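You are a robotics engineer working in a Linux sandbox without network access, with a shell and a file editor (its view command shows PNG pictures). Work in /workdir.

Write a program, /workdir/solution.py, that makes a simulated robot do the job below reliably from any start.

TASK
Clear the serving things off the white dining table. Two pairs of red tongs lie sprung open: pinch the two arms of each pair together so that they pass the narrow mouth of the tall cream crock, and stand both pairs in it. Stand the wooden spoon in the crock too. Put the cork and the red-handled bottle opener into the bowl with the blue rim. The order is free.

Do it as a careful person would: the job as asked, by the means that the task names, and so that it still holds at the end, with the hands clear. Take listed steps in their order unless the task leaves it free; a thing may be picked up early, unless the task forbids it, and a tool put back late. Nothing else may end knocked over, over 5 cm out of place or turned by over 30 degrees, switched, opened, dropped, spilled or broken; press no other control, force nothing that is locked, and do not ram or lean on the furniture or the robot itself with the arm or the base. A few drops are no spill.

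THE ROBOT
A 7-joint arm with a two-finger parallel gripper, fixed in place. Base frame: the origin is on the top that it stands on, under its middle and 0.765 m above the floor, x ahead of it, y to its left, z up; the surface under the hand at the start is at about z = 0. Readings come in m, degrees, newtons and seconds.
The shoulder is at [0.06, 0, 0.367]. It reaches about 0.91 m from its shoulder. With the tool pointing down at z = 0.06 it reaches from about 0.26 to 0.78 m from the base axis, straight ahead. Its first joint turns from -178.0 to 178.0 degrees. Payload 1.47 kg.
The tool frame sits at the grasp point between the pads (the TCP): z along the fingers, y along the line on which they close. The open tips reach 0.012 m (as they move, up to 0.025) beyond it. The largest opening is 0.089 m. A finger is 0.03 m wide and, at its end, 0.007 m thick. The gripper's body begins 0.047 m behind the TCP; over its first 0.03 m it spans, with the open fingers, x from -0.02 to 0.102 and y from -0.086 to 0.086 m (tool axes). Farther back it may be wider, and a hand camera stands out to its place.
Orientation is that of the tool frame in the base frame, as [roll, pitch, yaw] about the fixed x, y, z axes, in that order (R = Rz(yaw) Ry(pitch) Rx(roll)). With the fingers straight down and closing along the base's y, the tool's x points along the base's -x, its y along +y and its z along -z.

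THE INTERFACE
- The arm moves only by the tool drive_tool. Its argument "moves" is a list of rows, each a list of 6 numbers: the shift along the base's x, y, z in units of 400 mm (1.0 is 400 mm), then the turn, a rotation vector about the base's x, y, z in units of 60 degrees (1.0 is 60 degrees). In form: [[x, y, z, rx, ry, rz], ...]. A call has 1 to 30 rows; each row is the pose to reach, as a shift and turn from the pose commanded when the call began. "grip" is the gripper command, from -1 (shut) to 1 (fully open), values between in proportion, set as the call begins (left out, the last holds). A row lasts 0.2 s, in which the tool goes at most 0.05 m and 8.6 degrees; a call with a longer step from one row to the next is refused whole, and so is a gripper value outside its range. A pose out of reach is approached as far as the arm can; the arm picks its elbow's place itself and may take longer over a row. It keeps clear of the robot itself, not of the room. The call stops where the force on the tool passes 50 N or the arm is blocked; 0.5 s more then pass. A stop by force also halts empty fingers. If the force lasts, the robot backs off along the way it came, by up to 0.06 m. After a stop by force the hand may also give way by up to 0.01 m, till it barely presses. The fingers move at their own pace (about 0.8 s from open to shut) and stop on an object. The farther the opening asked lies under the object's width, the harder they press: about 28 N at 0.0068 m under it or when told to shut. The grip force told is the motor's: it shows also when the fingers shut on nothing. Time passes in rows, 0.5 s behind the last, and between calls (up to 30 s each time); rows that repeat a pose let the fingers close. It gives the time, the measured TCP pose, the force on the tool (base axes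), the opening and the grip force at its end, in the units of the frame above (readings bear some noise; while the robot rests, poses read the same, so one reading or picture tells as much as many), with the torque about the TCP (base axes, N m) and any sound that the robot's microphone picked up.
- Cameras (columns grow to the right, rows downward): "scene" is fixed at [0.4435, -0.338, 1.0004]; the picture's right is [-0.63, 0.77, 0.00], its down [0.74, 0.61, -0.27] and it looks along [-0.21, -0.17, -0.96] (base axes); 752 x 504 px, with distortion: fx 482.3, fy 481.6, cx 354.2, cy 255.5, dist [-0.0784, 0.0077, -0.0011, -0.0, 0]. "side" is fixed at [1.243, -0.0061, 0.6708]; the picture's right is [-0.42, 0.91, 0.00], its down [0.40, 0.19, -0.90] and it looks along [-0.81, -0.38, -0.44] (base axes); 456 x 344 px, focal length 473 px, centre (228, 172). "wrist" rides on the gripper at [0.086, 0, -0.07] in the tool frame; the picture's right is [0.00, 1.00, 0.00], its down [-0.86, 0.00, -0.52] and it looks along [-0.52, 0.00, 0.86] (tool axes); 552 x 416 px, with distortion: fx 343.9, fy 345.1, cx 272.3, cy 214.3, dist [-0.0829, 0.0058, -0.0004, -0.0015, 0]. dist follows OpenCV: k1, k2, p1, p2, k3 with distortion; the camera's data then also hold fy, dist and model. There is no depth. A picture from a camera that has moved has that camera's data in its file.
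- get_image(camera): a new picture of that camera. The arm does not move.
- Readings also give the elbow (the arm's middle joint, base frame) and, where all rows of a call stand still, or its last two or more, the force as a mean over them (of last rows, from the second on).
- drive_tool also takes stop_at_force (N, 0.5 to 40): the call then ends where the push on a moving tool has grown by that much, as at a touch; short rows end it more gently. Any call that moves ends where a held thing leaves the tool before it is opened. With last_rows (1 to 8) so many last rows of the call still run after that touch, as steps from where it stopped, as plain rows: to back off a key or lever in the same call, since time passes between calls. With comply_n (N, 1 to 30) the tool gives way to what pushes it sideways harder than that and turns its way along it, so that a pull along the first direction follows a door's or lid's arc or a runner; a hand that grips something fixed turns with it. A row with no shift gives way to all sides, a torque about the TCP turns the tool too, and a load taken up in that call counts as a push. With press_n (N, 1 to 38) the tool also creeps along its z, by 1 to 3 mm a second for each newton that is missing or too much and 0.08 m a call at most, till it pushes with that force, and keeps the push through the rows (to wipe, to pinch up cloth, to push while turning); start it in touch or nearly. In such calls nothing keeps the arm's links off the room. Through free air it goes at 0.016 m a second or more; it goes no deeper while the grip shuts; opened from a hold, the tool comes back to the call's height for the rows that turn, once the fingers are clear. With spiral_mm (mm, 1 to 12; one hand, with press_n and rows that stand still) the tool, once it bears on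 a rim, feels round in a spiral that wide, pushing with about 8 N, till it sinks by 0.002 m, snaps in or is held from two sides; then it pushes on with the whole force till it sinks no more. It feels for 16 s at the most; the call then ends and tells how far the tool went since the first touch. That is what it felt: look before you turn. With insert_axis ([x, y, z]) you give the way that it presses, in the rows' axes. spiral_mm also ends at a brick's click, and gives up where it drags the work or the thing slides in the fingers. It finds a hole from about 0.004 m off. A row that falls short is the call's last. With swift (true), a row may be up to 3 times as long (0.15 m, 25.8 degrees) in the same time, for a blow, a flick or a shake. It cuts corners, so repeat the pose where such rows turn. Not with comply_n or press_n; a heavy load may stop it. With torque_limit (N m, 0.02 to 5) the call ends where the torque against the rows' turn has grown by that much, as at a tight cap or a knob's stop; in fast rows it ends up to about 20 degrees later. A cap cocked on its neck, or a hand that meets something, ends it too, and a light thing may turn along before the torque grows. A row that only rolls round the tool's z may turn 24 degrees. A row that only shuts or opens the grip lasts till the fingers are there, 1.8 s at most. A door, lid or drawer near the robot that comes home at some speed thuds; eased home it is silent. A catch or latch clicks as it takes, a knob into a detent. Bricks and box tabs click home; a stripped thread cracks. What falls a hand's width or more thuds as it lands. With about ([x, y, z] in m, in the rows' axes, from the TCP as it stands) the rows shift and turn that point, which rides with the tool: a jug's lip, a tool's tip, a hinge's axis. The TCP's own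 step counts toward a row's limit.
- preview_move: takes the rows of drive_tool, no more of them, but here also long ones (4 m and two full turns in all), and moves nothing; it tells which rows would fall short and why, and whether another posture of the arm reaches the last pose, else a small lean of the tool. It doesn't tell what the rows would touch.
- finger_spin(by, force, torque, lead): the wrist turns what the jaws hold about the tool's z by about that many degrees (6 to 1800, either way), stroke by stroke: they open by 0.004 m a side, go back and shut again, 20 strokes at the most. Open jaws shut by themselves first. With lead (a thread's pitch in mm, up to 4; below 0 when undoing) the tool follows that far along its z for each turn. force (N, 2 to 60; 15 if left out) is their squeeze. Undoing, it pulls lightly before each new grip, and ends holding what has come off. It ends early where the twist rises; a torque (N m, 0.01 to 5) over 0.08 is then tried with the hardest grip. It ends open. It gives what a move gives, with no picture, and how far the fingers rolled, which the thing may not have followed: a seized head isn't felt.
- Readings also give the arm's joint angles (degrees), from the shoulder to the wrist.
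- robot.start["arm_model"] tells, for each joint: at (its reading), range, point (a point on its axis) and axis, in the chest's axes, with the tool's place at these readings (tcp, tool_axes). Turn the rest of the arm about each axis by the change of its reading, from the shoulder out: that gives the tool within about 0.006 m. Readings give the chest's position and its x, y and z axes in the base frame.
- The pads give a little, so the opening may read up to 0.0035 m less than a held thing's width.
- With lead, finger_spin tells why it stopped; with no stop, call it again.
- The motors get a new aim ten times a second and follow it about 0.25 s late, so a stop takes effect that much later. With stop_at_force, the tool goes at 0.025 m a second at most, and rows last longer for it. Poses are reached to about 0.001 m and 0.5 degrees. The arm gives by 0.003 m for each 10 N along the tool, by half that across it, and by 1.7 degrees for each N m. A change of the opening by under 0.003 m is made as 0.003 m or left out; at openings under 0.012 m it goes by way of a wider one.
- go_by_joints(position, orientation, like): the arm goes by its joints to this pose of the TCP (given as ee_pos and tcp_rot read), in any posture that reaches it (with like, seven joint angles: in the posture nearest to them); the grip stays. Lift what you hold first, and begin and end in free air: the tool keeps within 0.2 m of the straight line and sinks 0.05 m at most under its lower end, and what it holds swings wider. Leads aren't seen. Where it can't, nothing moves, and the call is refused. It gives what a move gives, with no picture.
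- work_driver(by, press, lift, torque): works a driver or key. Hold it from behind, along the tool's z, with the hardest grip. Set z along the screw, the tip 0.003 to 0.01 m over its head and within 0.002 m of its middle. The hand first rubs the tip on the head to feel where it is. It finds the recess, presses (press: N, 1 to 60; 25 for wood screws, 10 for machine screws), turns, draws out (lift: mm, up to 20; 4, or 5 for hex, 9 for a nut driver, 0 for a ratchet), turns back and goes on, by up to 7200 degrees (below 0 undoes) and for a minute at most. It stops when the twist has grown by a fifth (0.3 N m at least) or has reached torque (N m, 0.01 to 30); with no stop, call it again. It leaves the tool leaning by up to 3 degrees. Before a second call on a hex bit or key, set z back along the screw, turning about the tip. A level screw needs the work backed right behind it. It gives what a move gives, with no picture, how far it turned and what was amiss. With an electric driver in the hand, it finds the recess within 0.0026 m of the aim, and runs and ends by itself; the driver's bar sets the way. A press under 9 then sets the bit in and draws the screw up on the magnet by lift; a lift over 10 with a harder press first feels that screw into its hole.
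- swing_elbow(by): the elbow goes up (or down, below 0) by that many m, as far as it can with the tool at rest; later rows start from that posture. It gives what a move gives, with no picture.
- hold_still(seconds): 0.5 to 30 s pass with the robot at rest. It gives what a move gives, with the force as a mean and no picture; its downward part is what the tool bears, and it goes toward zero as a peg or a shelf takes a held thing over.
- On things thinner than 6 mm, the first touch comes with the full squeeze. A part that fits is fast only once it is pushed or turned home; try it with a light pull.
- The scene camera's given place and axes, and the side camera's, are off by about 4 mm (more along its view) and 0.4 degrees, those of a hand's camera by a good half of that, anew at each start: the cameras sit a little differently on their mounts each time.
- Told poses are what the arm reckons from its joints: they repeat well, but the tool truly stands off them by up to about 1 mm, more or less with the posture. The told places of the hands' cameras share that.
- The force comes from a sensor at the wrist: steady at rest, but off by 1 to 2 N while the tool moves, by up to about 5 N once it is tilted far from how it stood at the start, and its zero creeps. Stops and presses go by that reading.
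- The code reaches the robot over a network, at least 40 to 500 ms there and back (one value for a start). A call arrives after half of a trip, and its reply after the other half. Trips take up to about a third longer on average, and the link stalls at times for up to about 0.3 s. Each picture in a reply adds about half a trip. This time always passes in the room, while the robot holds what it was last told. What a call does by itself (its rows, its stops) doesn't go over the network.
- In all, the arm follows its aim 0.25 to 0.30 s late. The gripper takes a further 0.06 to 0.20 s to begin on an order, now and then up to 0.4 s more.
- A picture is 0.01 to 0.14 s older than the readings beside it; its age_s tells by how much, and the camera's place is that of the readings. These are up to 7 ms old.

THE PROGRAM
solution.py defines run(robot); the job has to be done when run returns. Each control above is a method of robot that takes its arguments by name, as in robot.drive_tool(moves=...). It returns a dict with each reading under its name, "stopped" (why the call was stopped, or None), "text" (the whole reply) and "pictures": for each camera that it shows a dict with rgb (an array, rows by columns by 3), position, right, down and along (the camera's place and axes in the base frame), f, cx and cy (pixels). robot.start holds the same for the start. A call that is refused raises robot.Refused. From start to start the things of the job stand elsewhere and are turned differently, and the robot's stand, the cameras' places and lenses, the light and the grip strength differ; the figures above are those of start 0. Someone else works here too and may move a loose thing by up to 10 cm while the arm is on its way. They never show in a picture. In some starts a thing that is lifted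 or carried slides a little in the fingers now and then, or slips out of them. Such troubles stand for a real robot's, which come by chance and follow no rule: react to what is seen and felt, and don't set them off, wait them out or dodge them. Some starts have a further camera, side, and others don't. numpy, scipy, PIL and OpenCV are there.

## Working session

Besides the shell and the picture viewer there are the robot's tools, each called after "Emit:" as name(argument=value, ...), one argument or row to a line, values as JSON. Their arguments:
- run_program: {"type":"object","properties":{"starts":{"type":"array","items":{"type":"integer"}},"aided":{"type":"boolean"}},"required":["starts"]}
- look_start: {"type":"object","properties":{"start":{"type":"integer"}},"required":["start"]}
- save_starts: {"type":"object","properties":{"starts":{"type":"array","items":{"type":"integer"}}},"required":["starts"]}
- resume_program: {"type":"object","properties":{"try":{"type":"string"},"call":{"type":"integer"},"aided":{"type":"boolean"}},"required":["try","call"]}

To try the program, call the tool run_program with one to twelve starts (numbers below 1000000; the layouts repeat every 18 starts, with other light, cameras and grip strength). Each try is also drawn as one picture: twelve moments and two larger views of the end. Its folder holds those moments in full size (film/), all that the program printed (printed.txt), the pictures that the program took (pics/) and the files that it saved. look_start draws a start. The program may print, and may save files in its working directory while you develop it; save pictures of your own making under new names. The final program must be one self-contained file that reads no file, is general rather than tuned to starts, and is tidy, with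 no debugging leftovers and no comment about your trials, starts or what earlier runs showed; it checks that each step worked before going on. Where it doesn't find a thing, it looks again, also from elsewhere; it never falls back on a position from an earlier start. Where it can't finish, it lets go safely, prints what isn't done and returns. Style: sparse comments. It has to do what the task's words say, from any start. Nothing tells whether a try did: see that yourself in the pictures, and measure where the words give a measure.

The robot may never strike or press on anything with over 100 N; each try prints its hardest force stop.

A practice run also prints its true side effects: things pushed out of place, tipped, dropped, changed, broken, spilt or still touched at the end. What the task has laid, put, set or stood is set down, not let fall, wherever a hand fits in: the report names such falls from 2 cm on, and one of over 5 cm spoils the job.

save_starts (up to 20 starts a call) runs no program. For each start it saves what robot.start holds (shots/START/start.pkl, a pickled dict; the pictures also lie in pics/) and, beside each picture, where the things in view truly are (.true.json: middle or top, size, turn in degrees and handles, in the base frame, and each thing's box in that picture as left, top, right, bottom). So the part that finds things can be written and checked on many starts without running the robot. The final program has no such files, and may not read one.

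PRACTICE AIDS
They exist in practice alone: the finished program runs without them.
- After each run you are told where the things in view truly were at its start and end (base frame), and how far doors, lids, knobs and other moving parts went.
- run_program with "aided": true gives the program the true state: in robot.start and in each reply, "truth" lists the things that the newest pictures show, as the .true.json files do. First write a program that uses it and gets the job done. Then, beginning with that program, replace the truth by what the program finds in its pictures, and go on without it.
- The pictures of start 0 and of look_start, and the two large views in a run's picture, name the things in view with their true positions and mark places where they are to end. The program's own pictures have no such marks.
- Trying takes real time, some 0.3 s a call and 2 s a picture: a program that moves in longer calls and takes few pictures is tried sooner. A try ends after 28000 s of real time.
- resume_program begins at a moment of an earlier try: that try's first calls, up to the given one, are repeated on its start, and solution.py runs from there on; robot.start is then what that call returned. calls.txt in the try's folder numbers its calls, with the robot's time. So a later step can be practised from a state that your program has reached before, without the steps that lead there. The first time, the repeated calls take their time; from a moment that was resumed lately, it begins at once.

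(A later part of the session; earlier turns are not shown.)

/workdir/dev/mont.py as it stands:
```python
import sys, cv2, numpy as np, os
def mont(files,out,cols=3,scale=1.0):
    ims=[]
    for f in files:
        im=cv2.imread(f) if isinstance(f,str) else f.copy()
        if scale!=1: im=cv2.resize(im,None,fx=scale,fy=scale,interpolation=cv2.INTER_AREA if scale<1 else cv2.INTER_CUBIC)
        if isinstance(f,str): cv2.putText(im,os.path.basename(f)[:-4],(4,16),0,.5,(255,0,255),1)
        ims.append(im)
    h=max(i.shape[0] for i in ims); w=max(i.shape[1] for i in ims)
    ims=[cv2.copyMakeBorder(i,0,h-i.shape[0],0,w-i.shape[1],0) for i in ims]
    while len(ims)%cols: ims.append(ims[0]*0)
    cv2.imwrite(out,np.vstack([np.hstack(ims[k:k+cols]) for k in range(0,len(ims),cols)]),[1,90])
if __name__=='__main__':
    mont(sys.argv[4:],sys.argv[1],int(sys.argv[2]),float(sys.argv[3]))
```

Emit:
run_program(
  starts=[306,307,308,309,310,311,312,313,314],
)

```text
start 306: the simulator could not run this start; take another

start 307: the program ran to its end; ended at 334 s after 144 calls; force stops 0; side effects: none; picture: runs/033_start307/film.png
truly, at the start (base frame, m): wine cork middle [0.394, -0.429, 0.022], turned 47.0 degrees; breakfast bowl middle [0.184, -0.778, 0.033], turned 135.0 degrees; bottle opener middle [0.028, -0.566, 0.012], turned 135.0 degrees; wooden spoon middle [0.184, -0.58, 0.008], turned -135.0 degrees; tongs middle [0.41, -0.346, 0.013], turned -135.0 degrees; tongs middle [0.283, -0.304, 0.015], turned -135.0 degrees; tied bouquet middle [-0.007, -0.332, 0.214], turned 135.0 degrees
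truly, at the end (base frame, m): wine cork middle [0.169, -0.75, 0.025], turned -15.0 degrees; breakfast bowl middle [0.18, -0.774, 0.033], turned 137.0 degrees; bottle opener middle [0.167, -0.794, 0.05], turned -123.0 degrees; wooden spoon middle [0.48, -0.632, 0.151], turned -129.0 degrees; tongs middle [0.441, -0.605, 0.142], turned -77.0 degrees; tongs middle [0.441, -0.625, 0.141], turned 113.0 degrees; tied bouquet middle [-0.007, -0.332, 0.214], turned 135.0 degrees; glass vase middle [-0.007, -0.332, 0.118], turned 135.0 degrees
truly, parts that move: remote power button slides from 0 (shut) to 2 (open) mm: -0 at the start, -0 to -0 on the way, -0 at the end; remote channel button slides from 0 (shut) to 2 (open) mm: -0 at the start, -0 to -0 on the way, -0 at the end
All done.

start 308: the program ran to its end; ended at 484 s after 186 calls; force stops 0; side effects: none; picture: runs/033_start308/film.png
truly, at the start (base frame, m): wine cork middle [0.462, -0.721, 0.022], turned 51.0 degrees; breakfast bowl middle [0.219, -0.813, 0.033], turned 135.0 degrees; bottle opener middle [0.064, -0.601, 0.012], turned 135.0 degrees; wooden spoon middle [0.219, -0.615, 0.008], turned -135.0 degrees; crock top [0.402, -0.581, 0.005], turned 55.0 degrees; tongs middle [0.446, -0.381, 0.013], turned -135.0 degrees; tongs middle [0.318, -0.339, 0.015], turned -135.0 degrees; tied bouquet middle [0.028, -0.368, 0.214], turned 135.0 degrees
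truly, at the end (base frame, m): wine cork middle [0.212, -0.789, 0.034], turned 3.0 degrees; breakfast bowl middle [0.22, -0.813, 0.033], turned 136.0 degrees; bottle opener middle [0.238, -0.8, 0.052], turned -148.0 degrees; wooden spoon middle [0.437, -0.599, 0.154], turned 167.0 degrees; tongs middle [0.404, -0.592, 0.14], turned 111.0 degrees; tongs middle [0.398, -0.57, 0.14], turned 7.0 degrees; tied bouquet middle [0.028, -0.368, 0.214], turned 135.0 degrees
truly, parts that move: remote channel button slides from 0 (shut) to 2 (open) mm: -0 at the start, -0 to -0 on the way, -0 at the end; remote power button slides from 0 (shut) to 2 (open) mm: -0 at the start, -0 to -0 on the way, -0 at the end
All done.

start 309: the program ran to its end; ended at 469 s after 176 calls; force stops 0; side effects: none; picture: runs/033_start309/film.png
truly, at the start (base frame, m): wine cork middle [0.64, 0.013, 0.022], turned -147.0 degrees; breakfast bowl middle [0.68, -0.42, 0.033], turned 180.0 degrees; bottle opener middle [0.42, -0.38, 0.012], turned 180.0 degrees; wooden spoon middle [0.54, -0.28, 0.008], turned -90.0 degrees; tongs middle [0.535, 0.045, 0.013], turned -90.0 degrees; tongs middle [0.415, -0.015, 0.015], turned -90.0 degrees; utensil crock middle [0.706, -0.103, 0.101], turned -95.0 degrees; tied bouquet middle [0.23, -0.24, 0.214], turned 180.0 degrees; remote channel button middle [0.778, 0.061, 0.022], slid to -0.0 (shut 0.0, open 0.002); television remote middle [0.76, 0.07, 0.009], turned -115.0 degrees
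truly, at the end (base frame, m): wine cork middle [0.657, -0.412, 0.033], turned -142.0 degrees; breakfast bowl middle [0.679, -0.42, 0.033], turned -179.0 degrees; bottle opener middle [0.681, -0.445, 0.05], turned -88.0 degrees; wooden spoon middle [0.731, -0.099, 0.153], turned -153.0 degrees; tongs middle [0.684, -0.108, 0.14], turned 61.0 degrees; tongs middle [0.707, -0.117, 0.14], turned 160.0 degrees; tied bouquet middle [0.23, -0.24, 0.214], turned 180.0 degrees
truly, parts that move: remote channel button slides from 0 (shut) to 2 (open) mm: -0 at the start, -0 to -0 on the way, -0 at the end; remote power button slides from 0 (shut) to 2 (open) mm: -0 at the start, -0 to -0 on the way, -0 at the end
cork: it is not where it was seen
All done.

start 310: the program ran to its end; ended at 352 s after 147 calls; force stops 0; side effects: none; picture: runs/033_start310/film.png
truly, at the start (base frame, m): wine cork middle [0.424, -0.455, 0.022], turned -82.0 degrees; breakfast bowl middle [0.184, -0.778, 0.033], turned 135.0 degrees; bottle opener middle [0.028, -0.566, 0.012], turned 135.0 degrees; wooden spoon middle [0.184, -0.58, 0.008], turned -135.0 degrees; crock top [0.419, -0.61, 0.005], turned -6.0 degrees; tongs middle [0.41, -0.346, 0.013], turned -135.0 degrees; tongs middle [0.283, -0.304, 0.015], turned -135.0 degrees; utensil crock middle [0.419, -0.61, 0.101], turned -6.0 degrees; tied bouquet middle [-0.007, -0.332, 0.214], turned 135.0 degrees; remote channel button middle [0.594, -0.507, 0.022], slid to -0.0 (shut 0.0, open 0.002); television remote middle [0.587, -0.488, 0.009], turned -160.0 degrees
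truly, at the end (base frame, m): wine cork middle [0.165, -0.764, 0.029], turned -132.0 degrees; breakfast bowl middle [0.182, -0.776, 0.033], turned 135.0 degrees; bottle opener middle [0.169, -0.798, 0.05], turned -122.0 degrees; wooden spoon middle [0.451, -0.612, 0.153], turned -77.0 degrees; crock top [0.422, -0.611, 0.005], turned -1.0 degrees; tongs middle [0.408, -0.627, 0.142], turned 107.0 degrees; tongs middle [0.41, -0.597, 0.143], turned -102.0 degrees; tied bouquet middle [-0.007, -0.332, 0.214], turned 135.0 degrees; glass vase middle [-0.007, -0.332, 0.118], turned 135.0 degrees
truly, parts that move: remote channel button slides from 0 (shut) to 2 (open) mm: -0 at the start, -0 to -0 on the way, -0 at the end; remote power button slides from 0 (shut) to 2 (open) mm: -0 at the start, -0 to -0 on the way, -0 at the end
All done.

start 311: the program ran to its end; ended at 401 s after 162 calls; force stops 0; side effects: none; picture: runs/033_start311/film.png
truly, at the start (base frame, m): wine cork middle [0.32, -0.464, 0.022], turned -2.0 degrees; breakfast bowl middle [0.148, -0.742, 0.033], turned 135.0 degrees; bottle opener middle [-0.007, -0.53, 0.012], turned 135.0 degrees; wooden spoon middle [0.148, -0.544, 0.008], turned -135.0 degrees; crock top [0.396, -0.537, 0.005], turned -139.0 degrees; tongs middle [0.375, -0.311, 0.013], turned -135.0 degrees; tongs middle [0.247, -0.268, 0.015], turned -135.0 degrees; tied bouquet middle [-0.042, -0.297, 0.214], turned 135.0 degrees; glass vase middle [-0.042, -0.297, 0.118], turned 135.0 degrees; utensil crock middle [0.396, -0.537, 0.101], turned -139.0 degrees
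truly, at the end (base frame, m): wine cork middle [0.129, -0.723, 0.029], turned -22.0 degrees; breakfast bowl middle [0.145, -0.738, 0.033], turned 135.0 degrees; bottle opener middle [0.128, -0.757, 0.05], turned -137.0 degrees; wooden spoon middle [0.405, -0.557, 0.151], turned 151.0 degrees; crock top [0.396, -0.538, 0.005], turned -138.0 degrees; tongs middle [0.381, -0.519, 0.14], turned 14.0 degrees; tongs middle [0.386, -0.549, 0.14], turned 117.0 degrees
truly, parts that move: remote channel button slides from 0 (shut) to 2 (open) mm: -0 at the start, -0 to -0 on the way, -0 at the end; remote power button slides from 0 (shut) to 2 (open) mm: -0 at the start, -0 to -0 on the way, -0 at the end
All done.

start 312: the program ran to its end; ended at 458 s after 203 calls; force stops 0; side effects: none; picture: runs/033_start312/film.png
truly, at the start (base frame, m): wine cork middle [0.445, -0.711, 0.022], turned 71.0 degrees; breakfast bowl middle [0.184, -0.778, 0.033], turned 135.0 degrees; bottle opener middle [0.028, -0.566, 0.012], turned 135.0 degrees; wooden spoon middle [0.184, -0.58, 0.008], turned -135.0 degrees; crock top [0.354, -0.636, 0.005], turned 135.0 degrees; tongs middle [0.434, -0.514, 0.015], turned 135.0 degrees; tongs middle [0.283, -0.304, 0.015], turned -135.0 degrees; tied bouquet middle [-0.007, -0.332, 0.214], turned 135.0 degrees; glass vase middle [-0.007, -0.332, 0.118], turned 135.0 degrees; utensil crock middle [0.354, -0.636, 0.101], turned 135.0 degrees
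truly, at the end (base frame, m): wine cork middle [0.164, -0.76, 0.036], turned 78.0 degrees; breakfast bowl middle [0.184, -0.778, 0.033], turned 135.0 degrees; bottle opener middle [0.174, -0.803, 0.051], turned -103.0 degrees; wooden spoon middle [0.359, -0.667, 0.152], turned 174.0 degrees; tongs middle [0.345, -0.629, 0.143], turned -129.0 degrees; tongs middle [0.335, -0.652, 0.141], turned 112.0 degrees; tied bouquet middle [-0.007, -0.332, 0.214], turned 135.0 degrees
truly, parts that move: remote channel button slides from 0 (shut) to 2 (open) mm: -0 at the start, -0 to -0 on the way, -0 at the end; remote power button slides from 0 (shut) to 2 (open) mm: -0 at the start, -0 to -0 on the way, -0 at the end
All done.

start 313: the program ran to its end; ended at 551 s after 203 calls; force stops 0; side effects: none; picture: runs/033_start313/film.png
truly, at the start (base frame, m): wine cork middle [0.434, -0.444, 0.022], turned 14.0 degrees; breakfast bowl middle [0.184, -0.778, 0.033], turned 135.0 degrees; bottle opener middle [0.028, -0.566, 0.012], turned 135.0 degrees; wooden spoon middle [0.184, -0.58, 0.008], turned -135.0 degrees; crock top [0.475, -0.574, 0.005], turned -59.0 degrees; tongs middle [0.41, -0.346, 0.013], turned -135.0 degrees; tongs middle [0.283, -0.304, 0.015], turned -135.0 degrees; tied bouquet middle [-0.007, -0.332, 0.214], turned 135.0 degrees; glass vase middle [-0.007, -0.332, 0.118], turned 135.0 degrees; utensil crock middle [0.475, -0.574, 0.101], turned -59.0 degrees
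truly, at the end (base frame, m): wine cork middle [0.158, -0.763, 0.034], turned -54.0 degrees; breakfast bowl middle [0.179, -0.774, 0.033], turned 135.0 degrees; bottle opener middle [0.163, -0.797, 0.051], turned -122.0 degrees; wooden spoon middle [0.484, -0.59, 0.15], turned 177.0 degrees; crock top [0.472, -0.571, 0.005], turned -65.0 degrees; tongs middle [0.464, -0.555, 0.149], turned -88.0 degrees; tongs middle [0.463, -0.574, 0.142], turned 124.0 degrees; tied bouquet middle [-0.007, -0.332, 0.214], turned 135.0 degrees
truly, parts that move: remote channel button slides from 0 (shut) to 2 (open) mm: -0 at the start, -0 to -0 on the way, -0 at the end; remote power button slides from 0 (shut) to 2 (open) mm: -0 at the start, -0 to -0 on the way, -0 at the end
cork: it does not stay where it was seen
cork: it does not stay where it was seen
cork: it is not where it was seen
All done.

start 314: the program ran to its end; ended at 378 s after 160 calls; force stops 0; side effects: none; picture: runs/033_start314/film.png
truly, at the start (base frame, m): wine cork middle [0.494, -0.482, 0.022], turned 85.0 degrees; breakfast bowl middle [0.219, -0.813, 0.033], turned 135.0 degrees; bottle opener middle [0.064, -0.601, 0.012], turned 135.0 degrees; wooden spoon middle [0.219, -0.615, 0.008], turned -135.0 degrees; crock top [0.414, -0.59, 0.005], turned -129.0 degrees; tongs middle [0.446, -0.381, 0.013], turned -135.0 degrees; tongs middle [0.285, -0.399, 0.015], turned -153.0 degrees; tied bouquet middle [0.028, -0.368, 0.214], turned 135.0 degrees; utensil crock middle [0.414, -0.59, 0.101], turned -129.0 degrees; glass vase middle [0.028, -0.368, 0.118], turned 135.0 degrees
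truly, at the end (base frame, m): wine cork middle [0.223, -0.792, 0.029], turned 23.0 degrees; breakfast bowl middle [0.219, -0.813, 0.033], turned 135.0 degrees; bottle opener middle [0.242, -0.806, 0.053], turned -156.0 degrees; wooden spoon middle [0.424, -0.612, 0.152], turned 160.0 degrees; tongs middle [0.408, -0.573, 0.141], turned -37.0 degrees; tongs middle [0.406, -0.598, 0.142], turned 118.0 degrees; tied bouquet middle [0.028, -0.368, 0.214], turned 135.0 degrees
truly, parts that move: remote channel button slides from 0 (shut) to 2 (open) mm: -0 at the start, -0 to -0 on the way, -0 at the end; remote power button slides from 0 (shut) to 2 (open) mm: -0 at the start, -0 to -0 on the way, -0 at the end
All done.
```

```bash
cd /workdir && cmp solution.py /tmp/final_v2.py && wc -l solution.py && ls runs | tail -12 && cat runs/033_start313/printed.txt && ls runs/033_start313/pics | head -100
```

```text
1941 solution.py
032_start279
032_start281
032_start282
032_start285
033_start307
033_start308
033_start309
033_start310
033_start311
033_start312
033_start313
033_start314
cork: it does not stay where it was seen
cork: it does not stay where it was seen
cork: it is not where it was seen
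All done.
000_scene.json
000_scene.png
000_side.json
000_side.png
000_wrist.json
000_wrist.png
002_scene.json
002_scene.png
005_scene.json
005_scene.png
011_wrist.json
011_wrist.png
015_wrist.json
015_wrist.png
022_scene.json
022_scene.png
034_wrist.json
034_wrist.png
036_wrist.json
036_wrist.png
043_wrist.json
043_wrist.png
048_wrist.json
048_wrist.png
052_wrist.json
052_wrist.png
060_scene.json
060_scene.png
064_wrist.json
064_wrist.png
068_wrist.json
068_wrist.png
072_wrist.json
072_wrist.png
076_wrist.json
076_wrist.png
080_wrist.json
080_wrist.png
084_wrist.json
084_wrist.png
086_scene.json
086_scene.png
092_wrist.json
092_wrist.png
096_wrist.json
096_wrist.png
100_wrist.json
100_wrist.png
104_wrist.json
104_wrist.png
109_wrist.json
109_wrist.png
114_wrist.json
114_wrist.png
116_scene.json
116_scene.png
120_wrist.json
120_wrist.png
124_wrist.json
124_wrist.png
130_scene.json
130_scene.png
134_wrist.json
134_wrist.png
136_wrist.json
136_wrist.png
142_wrist.json
142_wrist.png
147_wrist.json
147_wrist.png
150_wrist.json
150_wrist.png
157_scene.json
157_scene.png
160_wrist.json
160_wrist.png
162_wrist.json
162_wrist.png
166_wrist.json
166_wrist.png
171_wrist.json
171_wrist.png
174_wrist.json
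174_wrist.png
180_wrist.json
180_wrist.png
188_scene.json
188_scene.png
191_wrist.json
191_wrist.png
193_wrist.json
193_wrist.png
196_wrist.json
196_wrist.png
199_wrist.json
199_wrist.png
202_wrist.json
202_wrist.png
208_wrist.json
208_wrist.png
```

Emit:
run_program(
  starts=[315,316,317,318,319,320,321,322,323,324],
)

```text
start 315: the program ran to its end; ended at 355 s after 152 calls; force stops 0; side effects: none; picture: runs/034_start315/film.png
truly, at the start (base frame, m): wine cork middle [0.404, -0.442, 0.022], turned 60.0 degrees; breakfast bowl middle [0.184, -0.778, 0.033], turned 135.0 degrees; bottle opener middle [0.028, -0.566, 0.012], turned 135.0 degrees; wooden spoon middle [0.184, -0.58, 0.008], turned -135.0 degrees; crock top [0.537, -0.638, 0.005], turned 25.0 degrees; tongs middle [0.41, -0.346, 0.013], turned -135.0 degrees; tongs middle [0.283, -0.304, 0.015], turned -135.0 degrees
truly, at the end (base frame, m): wine cork middle [0.166, -0.761, 0.033], turned 24.0 degrees; breakfast bowl middle [0.183, -0.777, 0.033], turned 136.0 degrees; bottle opener middle [0.17, -0.8, 0.051], turned -120.0 degrees; wooden spoon middle [0.562, -0.641, 0.153], turned -137.0 degrees; tongs middle [0.517, -0.622, 0.14], turned -24.0 degrees; tongs middle [0.522, -0.643, 0.14], turned 115.0 degrees
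truly, parts that move: remote power button slides from 0 (shut) to 2 (open) mm: -0 at the start, -0 to -0 on the way, -0 at the end; remote channel button slides from 0 (shut) to 2 (open) mm: -0 at the start, -0 to -0 on the way, -0 at the end
All done.

start 316: the program ran to its end; ended at 345 s after 146 calls; force stops 0; side effects: none; picture: runs/034_start316/film.png
truly, at the start (base frame, m): wine cork middle [0.421, -0.413, 0.022], turned -103.0 degrees; breakfast bowl middle [0.148, -0.742, 0.033], turned 135.0 degrees; bottle opener middle [-0.007, -0.53, 0.012], turned 135.0 degrees; wooden spoon middle [0.148, -0.544, 0.008], turned -135.0 degrees; tongs middle [0.375, -0.311, 0.013], turned -135.0 degrees; tongs middle [0.247, -0.268, 0.015], turned -135.0 degrees; tied bouquet middle [-0.042, -0.297, 0.214], turned 135.0 degrees; utensil crock middle [0.404, -0.598, 0.101], turned -46.0 degrees
truly, at the end (base frame, m): wine cork middle [0.126, -0.73, 0.032], turned -163.0 degrees; breakfast bowl middle [0.145, -0.741, 0.033], turned 134.0 degrees; bottle opener middle [0.129, -0.758, 0.05], turned -138.0 degrees; wooden spoon middle [0.427, -0.613, 0.153], turned 166.0 degrees; tongs middle [0.388, -0.587, 0.14], turned 4.0 degrees; tongs middle [0.392, -0.608, 0.14], turned 110.0 degrees; tied bouquet middle [-0.042, -0.297, 0.214], turned 135.0 degrees
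truly, parts that move: remote power button slides from 0 (shut) to 2 (open) mm: -0 at the start, -0 to -0 on the way, -0 at the end; remote channel button slides from 0 (shut) to 2 (open) mm: -0 at the start, -0 to -0 on the way, -0 at the end
All done.

start 317: the program ran to its end; ended at 351 s after 151 calls; force stops 0; side effects: none; picture: runs/034_start317/film.png
truly, at the start (base frame, m): wine cork middle [0.211, -0.446, 0.022], turned 55.0 degrees; breakfast bowl middle [0.184, -0.778, 0.033], turned 135.0 degrees; bottle opener middle [0.028, -0.566, 0.012], turned 135.0 degrees; wooden spoon middle [0.184, -0.58, 0.008], turned -135.0 degrees; tongs middle [0.41, -0.346, 0.013], turned -135.0 degrees; tongs middle [0.283, -0.304, 0.015], turned -135.0 degrees
truly, at the end (base frame, m): wine cork middle [0.169, -0.785, 0.019], turned -165.0 degrees; breakfast bowl middle [0.184, -0.778, 0.033], turned 135.0 degrees; bottle opener middle [0.178, -0.8, 0.05], turned -106.0 degrees; wooden spoon middle [0.496, -0.614, 0.149], turned -158.0 degrees; tongs middle [0.458, -0.589, 0.141], turned -7.0 degrees; tongs middle [0.465, -0.61, 0.14], turned 116.0 degrees
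truly, parts that move: remote channel button slides from 0 (shut) to 2 (open) mm: -0 at the start, -0 to -0 on the way, -0 at the end; remote power button slides from 0 (shut) to 2 (open) mm: -0 at the start, -0 to -0 on the way, -0 at the end
All done.

start 318: the program ran to its end; ended at 343 s after 166 calls; force stops 0; side effects: none; picture: runs/034_start318/film.png
truly, at the start (base frame, m): wine cork middle [0.409, -0.564, 0.022], turned -79.0 degrees; breakfast bowl middle [0.184, -0.778, 0.033], turned 135.0 degrees; bottle opener middle [0.028, -0.566, 0.012], turned 135.0 degrees; wooden spoon middle [0.184, -0.58, 0.008], turned -135.0 degrees; crock top [0.354, -0.636, 0.005], turned 135.0 degrees; tongs middle [0.41, -0.346, 0.013], turned -135.0 degrees; tongs middle [0.283, -0.304, 0.015], turned -135.0 degrees; tied bouquet middle [-0.007, -0.332, 0.214], turned 135.0 degrees; glass vase middle [-0.007, -0.332, 0.118], turned 135.0 degrees
truly, at the end (base frame, m): wine cork middle [0.162, -0.781, 0.018], turned -161.0 degrees; breakfast bowl middle [0.179, -0.775, 0.033], turned 134.0 degrees; bottle opener middle [0.171, -0.797, 0.049], turned -105.0 degrees; wooden spoon middle [0.37, -0.656, 0.153], turned 151.0 degrees; tongs middle [0.341, -0.646, 0.14], turned 107.0 degrees; tongs middle [0.34, -0.622, 0.143], turned -60.0 degrees; tied bouquet middle [-0.007, -0.332, 0.214], turned 135.0 degrees; glass vase middle [-0.007, -0.332, 0.118], turned 135.0 degrees
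truly, parts that move: remote channel button slides from 0 (shut) to 2 (open) mm: -0 at the start, -0 to -0 on the way, -0 at the end; remote power button slides from 0 (shut) to 2 (open) mm: -0 at the start, -0 to -0 on the way, -0 at the end
All done.

start 319: the program ran to its end; ended at 403 s after 185 calls; force stops 0; side effects: none; picture: runs/034_start319/film.png
truly, at the start (base frame, m): wine cork middle [0.399, -0.542, 0.022], turned 76.0 degrees; breakfast bowl middle [0.184, -0.778, 0.033], turned 135.0 degrees; bottle opener middle [0.028, -0.566, 0.012], turned 135.0 degrees; wooden spoon middle [0.184, -0.58, 0.008], turned -135.0 degrees; crock top [0.437, -0.648, 0.005], turned -53.0 degrees; tongs middle [0.41, -0.346, 0.013], turned -135.0 degrees; tongs middle [0.283, -0.304, 0.015], turned -135.0 degrees; tied bouquet middle [-0.007, -0.332, 0.214], turned 135.0 degrees; glass vase middle [-0.007, -0.332, 0.118], turned 135.0 degrees; utensil crock middle [0.437, -0.648, 0.101], turned -53.0 degrees
truly, at the end (base frame, m): wine cork middle [0.175, -0.745, 0.025], turned 99.0 degrees; breakfast bowl middle [0.181, -0.774, 0.033], turned 135.0 degrees; bottle opener middle [0.168, -0.794, 0.05], turned -124.0 degrees; wooden spoon middle [0.457, -0.66, 0.154], turned -171.0 degrees; crock top [0.436, -0.644, 0.005], turned -57.0 degrees; tongs middle [0.421, -0.647, 0.141], turned 100.0 degrees; tongs middle [0.445, -0.623, 0.141], turned -125.0 degrees
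truly, parts that move: remote power button slides from 0 (shut) to 2 (open) mm: -0 at the start, -0 to -0 on the way, -0 at the end; remote channel button slides from 0 (shut) to 2 (open) mm: -0 at the start, -0 to -0 on the way, -0 at the end
tongs: it slipped out of the fingers
All done.

start 320: the program ran to its end; ended at 358 s after 158 calls; force stops 0; side effects: none; picture: runs/034_start320/film.png
truly, at the start (base frame, m): wine cork middle [0.31, -0.482, 0.022], turned -130.0 degrees; breakfast bowl middle [0.148, -0.742, 0.033], turned 135.0 degrees; bottle opener middle [-0.007, -0.53, 0.012], turned 135.0 degrees; wooden spoon middle [0.148, -0.544, 0.008], turned -135.0 degrees; tongs middle [0.375, -0.311, 0.013], turned -135.0 degrees; tongs middle [0.247, -0.268, 0.015], turned -135.0 degrees; tied bouquet middle [-0.042, -0.297, 0.214], turned 135.0 degrees; glass vase middle [-0.042, -0.297, 0.118], turned 135.0 degrees
truly, at the end (base frame, m): wine cork middle [0.134, -0.735, 0.029], turned 179.0 degrees; breakfast bowl middle [0.149, -0.742, 0.033], turned 135.0 degrees; bottle opener middle [0.144, -0.769, 0.05], turned -122.0 degrees; wooden spoon middle [0.451, -0.557, 0.149], turned -164.0 degrees; tongs middle [0.416, -0.532, 0.14], turned -1.0 degrees; tongs middle [0.422, -0.552, 0.141], turned 107.0 degrees; tied bouquet middle [-0.042, -0.297, 0.214], turned 135.0 degrees; glass vase middle [-0.042, -0.297, 0.118], turned 135.0 degrees
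truly, parts that move: remote channel button slides from 0 (shut) to 2 (open) mm: -0 at the start, -0 to -0 on the way, -0 at the end; remote power button slides from 0 (shut) to 2 (open) mm: -0 at the start, -0 to -0 on the way, -0 at the end
All done.

start 321: the program ran to its end; ended at 582 s after 254 calls; force stops 0; side effects: none; picture: runs/034_start321/film.png
truly, at the start (base frame, m): wine cork middle [0.489, -0.571, 0.022], turned -121.0 degrees; breakfast bowl middle [0.148, -0.742, 0.033], turned 135.0 degrees; bottle opener middle [-0.007, -0.53, 0.012], turned 135.0 degrees; wooden spoon middle [0.148, -0.544, 0.008], turned -135.0 degrees; crock top [0.339, -0.535, 0.005], turned 109.0 degrees; tongs middle [0.375, -0.311, 0.013], turned -135.0 degrees; tongs middle [0.198, -0.309, 0.015], turned 47.0 degrees; tied bouquet middle [-0.042, -0.297, 0.214], turned 135.0 degrees; utensil crock middle [0.339, -0.535, 0.101], turned 109.0 degrees; glass vase middle [-0.042, -0.297, 0.118], turned 135.0 degrees
truly, at the end (base frame, m): wine cork middle [0.14, -0.719, 0.034], turned -92.0 degrees; breakfast bowl middle [0.149, -0.742, 0.033], turned 135.0 degrees; bottle opener middle [0.137, -0.764, 0.05], turned -120.0 degrees; wooden spoon middle [0.329, -0.553, 0.151], turned -5.0 degrees; tongs middle [0.329, -0.537, 0.142], turned 145.0 degrees; tongs middle [0.333, -0.516, 0.143], turned -124.0 degrees; tied bouquet middle [-0.042, -0.297, 0.214], turned 135.0 degrees
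truly, parts that move: remote channel button slides from 0 (shut) to 2 (open) mm: -0 at the start, -0 to -0 on the way, -0 at the end; remote power button slides from 0 (shut) to 2 (open) mm: -0 at the start, -0 to -0 on the way, -0 at the end
tongs: it could not be lowered into the crock
All done.

start 322: the program ran to its end; ended at 353 s after 162 calls; force stops 0; side effects: none; picture: runs/034_start322/film.png
truly, at the start (base frame, m): wine cork middle [0.412, -0.477, 0.022], turned 91.0 degrees; breakfast bowl middle [0.184, -0.778, 0.033], turned 135.0 degrees; bottle opener middle [0.028, -0.566, 0.012], turned 135.0 degrees; wooden spoon middle [0.184, -0.58, 0.008], turned -135.0 degrees; tongs middle [0.41, -0.346, 0.013], turned -135.0 degrees; tongs middle [0.283, -0.304, 0.015], turned -135.0 degrees; tied bouquet middle [-0.007, -0.332, 0.214], turned 135.0 degrees; glass vase middle [-0.007, -0.332, 0.118], turned 135.0 degrees
truly, at the end (base frame, m): wine cork middle [0.16, -0.765, 0.029], turned 38.0 degrees; breakfast bowl middle [0.18, -0.775, 0.033], turned 136.0 degrees; bottle opener middle [0.167, -0.794, 0.05], turned -122.0 degrees; wooden spoon middle [0.476, -0.616, 0.152], turned 147.0 degrees; tongs middle [0.44, -0.587, 0.141], turned 10.0 degrees; tongs middle [0.449, -0.611, 0.141], turned 105.0 degrees
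truly, parts that move: remote channel button slides from 0 (shut) to 2 (open) mm: -0 at the start, -0 to -0 on the way, -0 at the end; remote power button slides from 0 (shut) to 2 (open) mm: -0 at the start, -0 to -0 on the way, -0 at the end
wooden spoon: it slipped out of the fingers
All done.

start 323: the program ran to its end; ended at 336 s after 155 calls; force stops 0; side effects: none; picture: runs/034_start323/film.png
truly, at the start (base frame, m): wine cork middle [0.405, -0.538, 0.022], turned 145.0 degrees; breakfast bowl middle [0.184, -0.778, 0.033], turned 135.0 degrees; bottle opener middle [0.028, -0.566, 0.012], turned 135.0 degrees; wooden spoon middle [0.184, -0.58, 0.008], turned -135.0 degrees; crock top [0.515, -0.655, 0.005], turned -87.0 degrees; tongs middle [0.41, -0.346, 0.013], turned -135.0 degrees; tongs middle [0.283, -0.304, 0.015], turned -135.0 degrees; tied bouquet middle [-0.007, -0.332, 0.214], turned 135.0 degrees; glass vase middle [-0.007, -0.332, 0.118], turned 135.0 degrees
truly, at the end (base frame, m): wine cork middle [0.161, -0.759, 0.029], turned 131.0 degrees; breakfast bowl middle [0.18, -0.774, 0.033], turned 136.0 degrees; bottle opener middle [0.168, -0.795, 0.05], turned -118.0 degrees; wooden spoon middle [0.519, -0.679, 0.153], turned 175.0 degrees; crock top [0.513, -0.653, 0.005], turned -89.0 degrees; tongs middle [0.501, -0.638, 0.142], turned -159.0 degrees; tongs middle [0.495, -0.662, 0.14], turned 111.0 degrees
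truly, parts that move: remote power button slides from 0 (shut) to 2 (open) mm: -0 at the start, -0 to -0 on the way, -0 at the end; remote channel button slides from 0 (shut) to 2 (open) mm: -0 at the start, -0 to -0 on the way, -0 at the end
All done.

start 324: the program ran to its end; ended at 409 s after 162 calls; force stops 0; side effects: none; picture: runs/034_start324/film.png
truly, at the start (base frame, m): wine cork middle [0.552, -0.615, 0.022], turned 37.0 degrees; breakfast bowl middle [0.219, -0.813, 0.033], turned 135.0 degrees; bottle opener middle [0.064, -0.601, 0.012], turned 135.0 degrees; wooden spoon middle [0.219, -0.615, 0.008], turned -135.0 degrees; crock top [0.466, -0.667, 0.005], turned -153.0 degrees; tongs middle [0.446, -0.381, 0.013], turned -135.0 degrees; tongs middle [0.276, -0.388, 0.015], turned -131.0 degrees; tied bouquet middle [0.028, -0.368, 0.214], turned 135.0 degrees; glass vase middle [0.028, -0.368, 0.118], turned 135.0 degrees
truly, at the end (base frame, m): wine cork middle [0.206, -0.821, 0.018], turned 31.0 degrees; breakfast bowl middle [0.22, -0.81, 0.033], turned 140.0 degrees; bottle opener middle [0.228, -0.832, 0.05], turned -73.0 degrees; wooden spoon middle [0.477, -0.682, 0.153], turned 138.0 degrees; tongs middle [0.45, -0.677, 0.14], turned 114.0 degrees; tongs middle [0.444, -0.653, 0.14], turned -11.0 degrees
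truly, parts that move: remote channel button slides from 0 (shut) to 2 (open) mm: -0 at the start, -0 to -0 on the way, -0 at the end; remote power button slides from 0 (shut) to 2 (open) mm: -0 at the start, -0 to -0 on the way, -0 at the end
All done.
```

View /workdir/runs/034_start321/film.png

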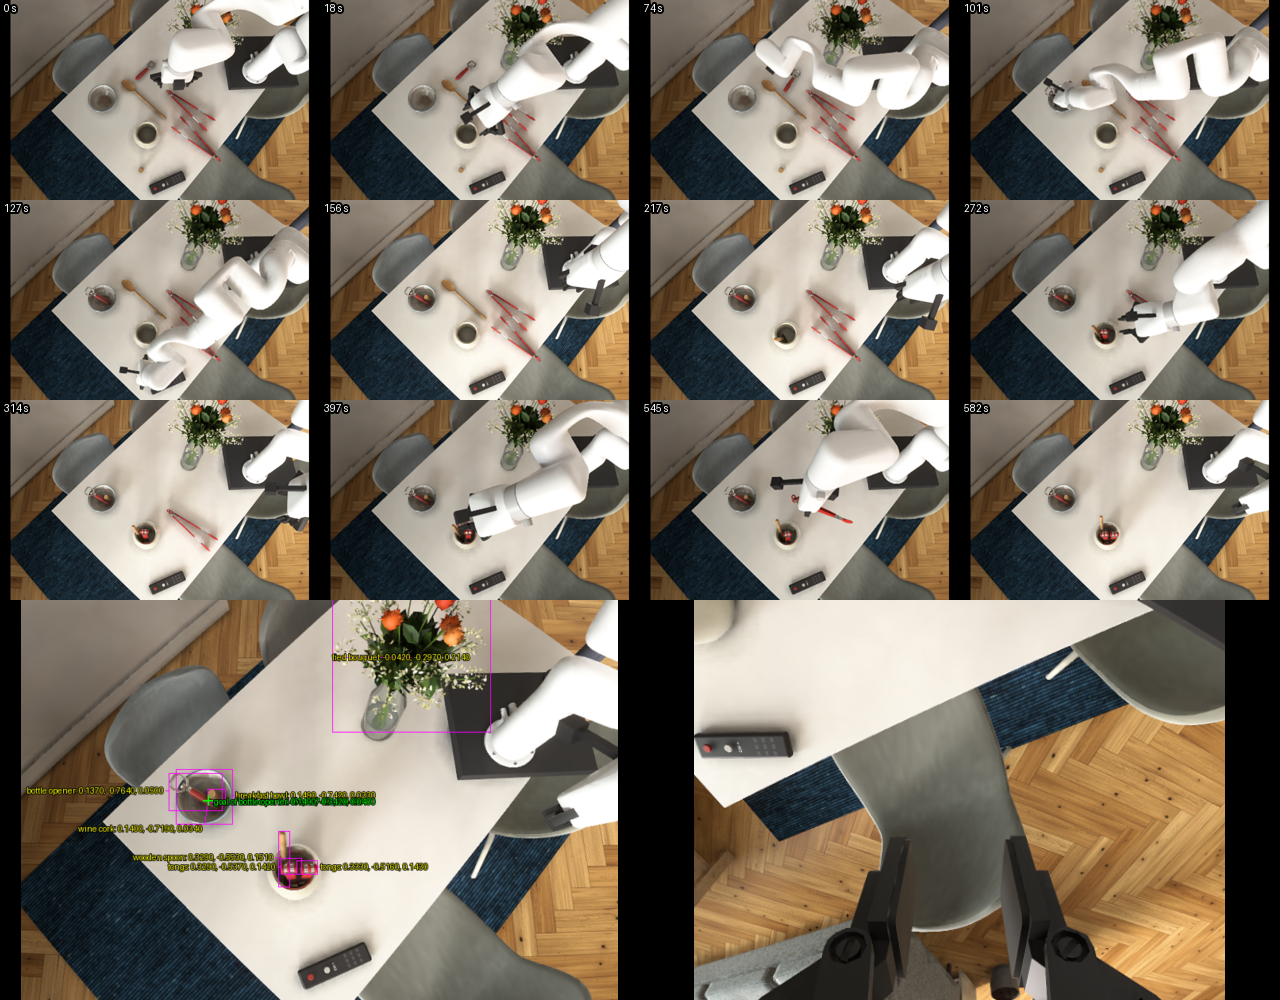

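```bash
cd /workdir && cmp solution.py /tmp/final_v2.py && ls runs/034_start321 runs/034_start321/film && for s in 319 321 322; do echo == $s; cat runs/034_start$s/printed.txt; done; cat /tmp/pp.py; sed -n 1,12p runs/034_start321/calls.txt | cut -c1-200
```

```text
runs/034_start321:
calls.txt
film
film.png
pics
printed.txt
solution.py

runs/034_start321/film:
00_0s.png
01_18s.png
02_74s.png
03_101s.png
04_127s.png
05_156s.png
06_217s.png
07_272s.png
08_314s.png
09_397s.png
10_545s.png
11_582s.png
== 319
tongs: it slipped out of the fingers
All done.
== 321
tongs: it could not be lowered into the crock
All done.
== 322
wooden spoon: it slipped out of the fingers
All done.
import sys,glob
sys.path.insert(0,'/workdir/dev')
from mont import mont
def P(run,n):
    fs=[f for f in sorted(glob.glob(f'/workdir/runs/{run}/pics/*.png'),key=lambda f:int(f.split('/')[-1].split('_')[0])) if '/000_' not in f]
    return fs[n-1]
if __name__=='__main__':
    import cv2,numpy as np
    ims=[cv2.resize(cv2.imread(P(a.split(':')[0],int(a.split(':')[1]))),(440,330),interpolation=cv2.INTER_AREA) for a in sys.argv[1:]]
    ims+=[ims[0]*0]*(-len(ims)%3)
    cv2.imwrite('/workdir/v/p.jpg',np.vstack([np.hstack(ims[i:i+3]) for i in range(0,len(ims),3)]))
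1 3.0 s drive_tool
2 3.0 s get_image
3 5.5 s drive_tool
4 5.6 s get_image
5 11.3 s drive_tool
6 15.9 s drive_tool
7 16.0 s get_image
8 17.6 s drive_tool
9 20.3 s drive_tool
10 20.3 s get_image
11 22.3 s go_by_joints
12 23.9 s go_by_joints
```

```bash
cd /workdir && python3 - <<'E'
import cv2,glob,numpy as np
ims=[]
for s in [315,316,317,318,319,320,322,323,324]:
    f=sorted(glob.glob(f'runs/034_start{s}/film/*.png'))[-1]
    im=cv2.imread(f); h,w=im.shape[:2]
    im=im[int(h*.25):int(h*.98),int(w*.12):int(w*.80)]
    im=cv2.resize(im,(440,320),interpolation=cv2.INTER_AREA)
    cv2.putText(im,str(s),(5,20),0,.7,(0,255,255),2)
    ims.append(im)
cv2.imwrite('v/ends.jpg',np.vstack([np.hstack(ims[i:i+3]) for i in range(0,9,3)]))
ims=[]
for n in ['060_scene','064_wrist','068_wrist','072_wrist','076_wrist','080_wrist','084_wrist','086_scene','092_wrist','096_wrist','100_wrist','104_wrist','109_wrist','114_wrist','116_scene','120_wrist']:
    im=cv2.resize(cv2.imread(f'runs/033_start313/pics/{n}.png'),(360,270),interpolation=cv2.INTER_AREA)
    cv2.putText(im,n,(5,20),0,.6,(0,255,255),2)
    ims.append(im)
cv2.imwrite('v/c313.jpg',np.vstack([np.hstack(ims[i:i+4]) for i in range(0,16,4)]))
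E
grep -n "does not stay\|not where it was" src/*.py
```

```text
src/40_job.py:218:            raise Trouble(f"the {rim.name} is not where it was")
src/40_job.py:271:            raise Trouble("it is not where it was seen")
src/40_job.py:295:        raise Trouble("it does not stay where it was seen")
src/40_job.py:540:            raise Trouble("the crock is not where it was")
```

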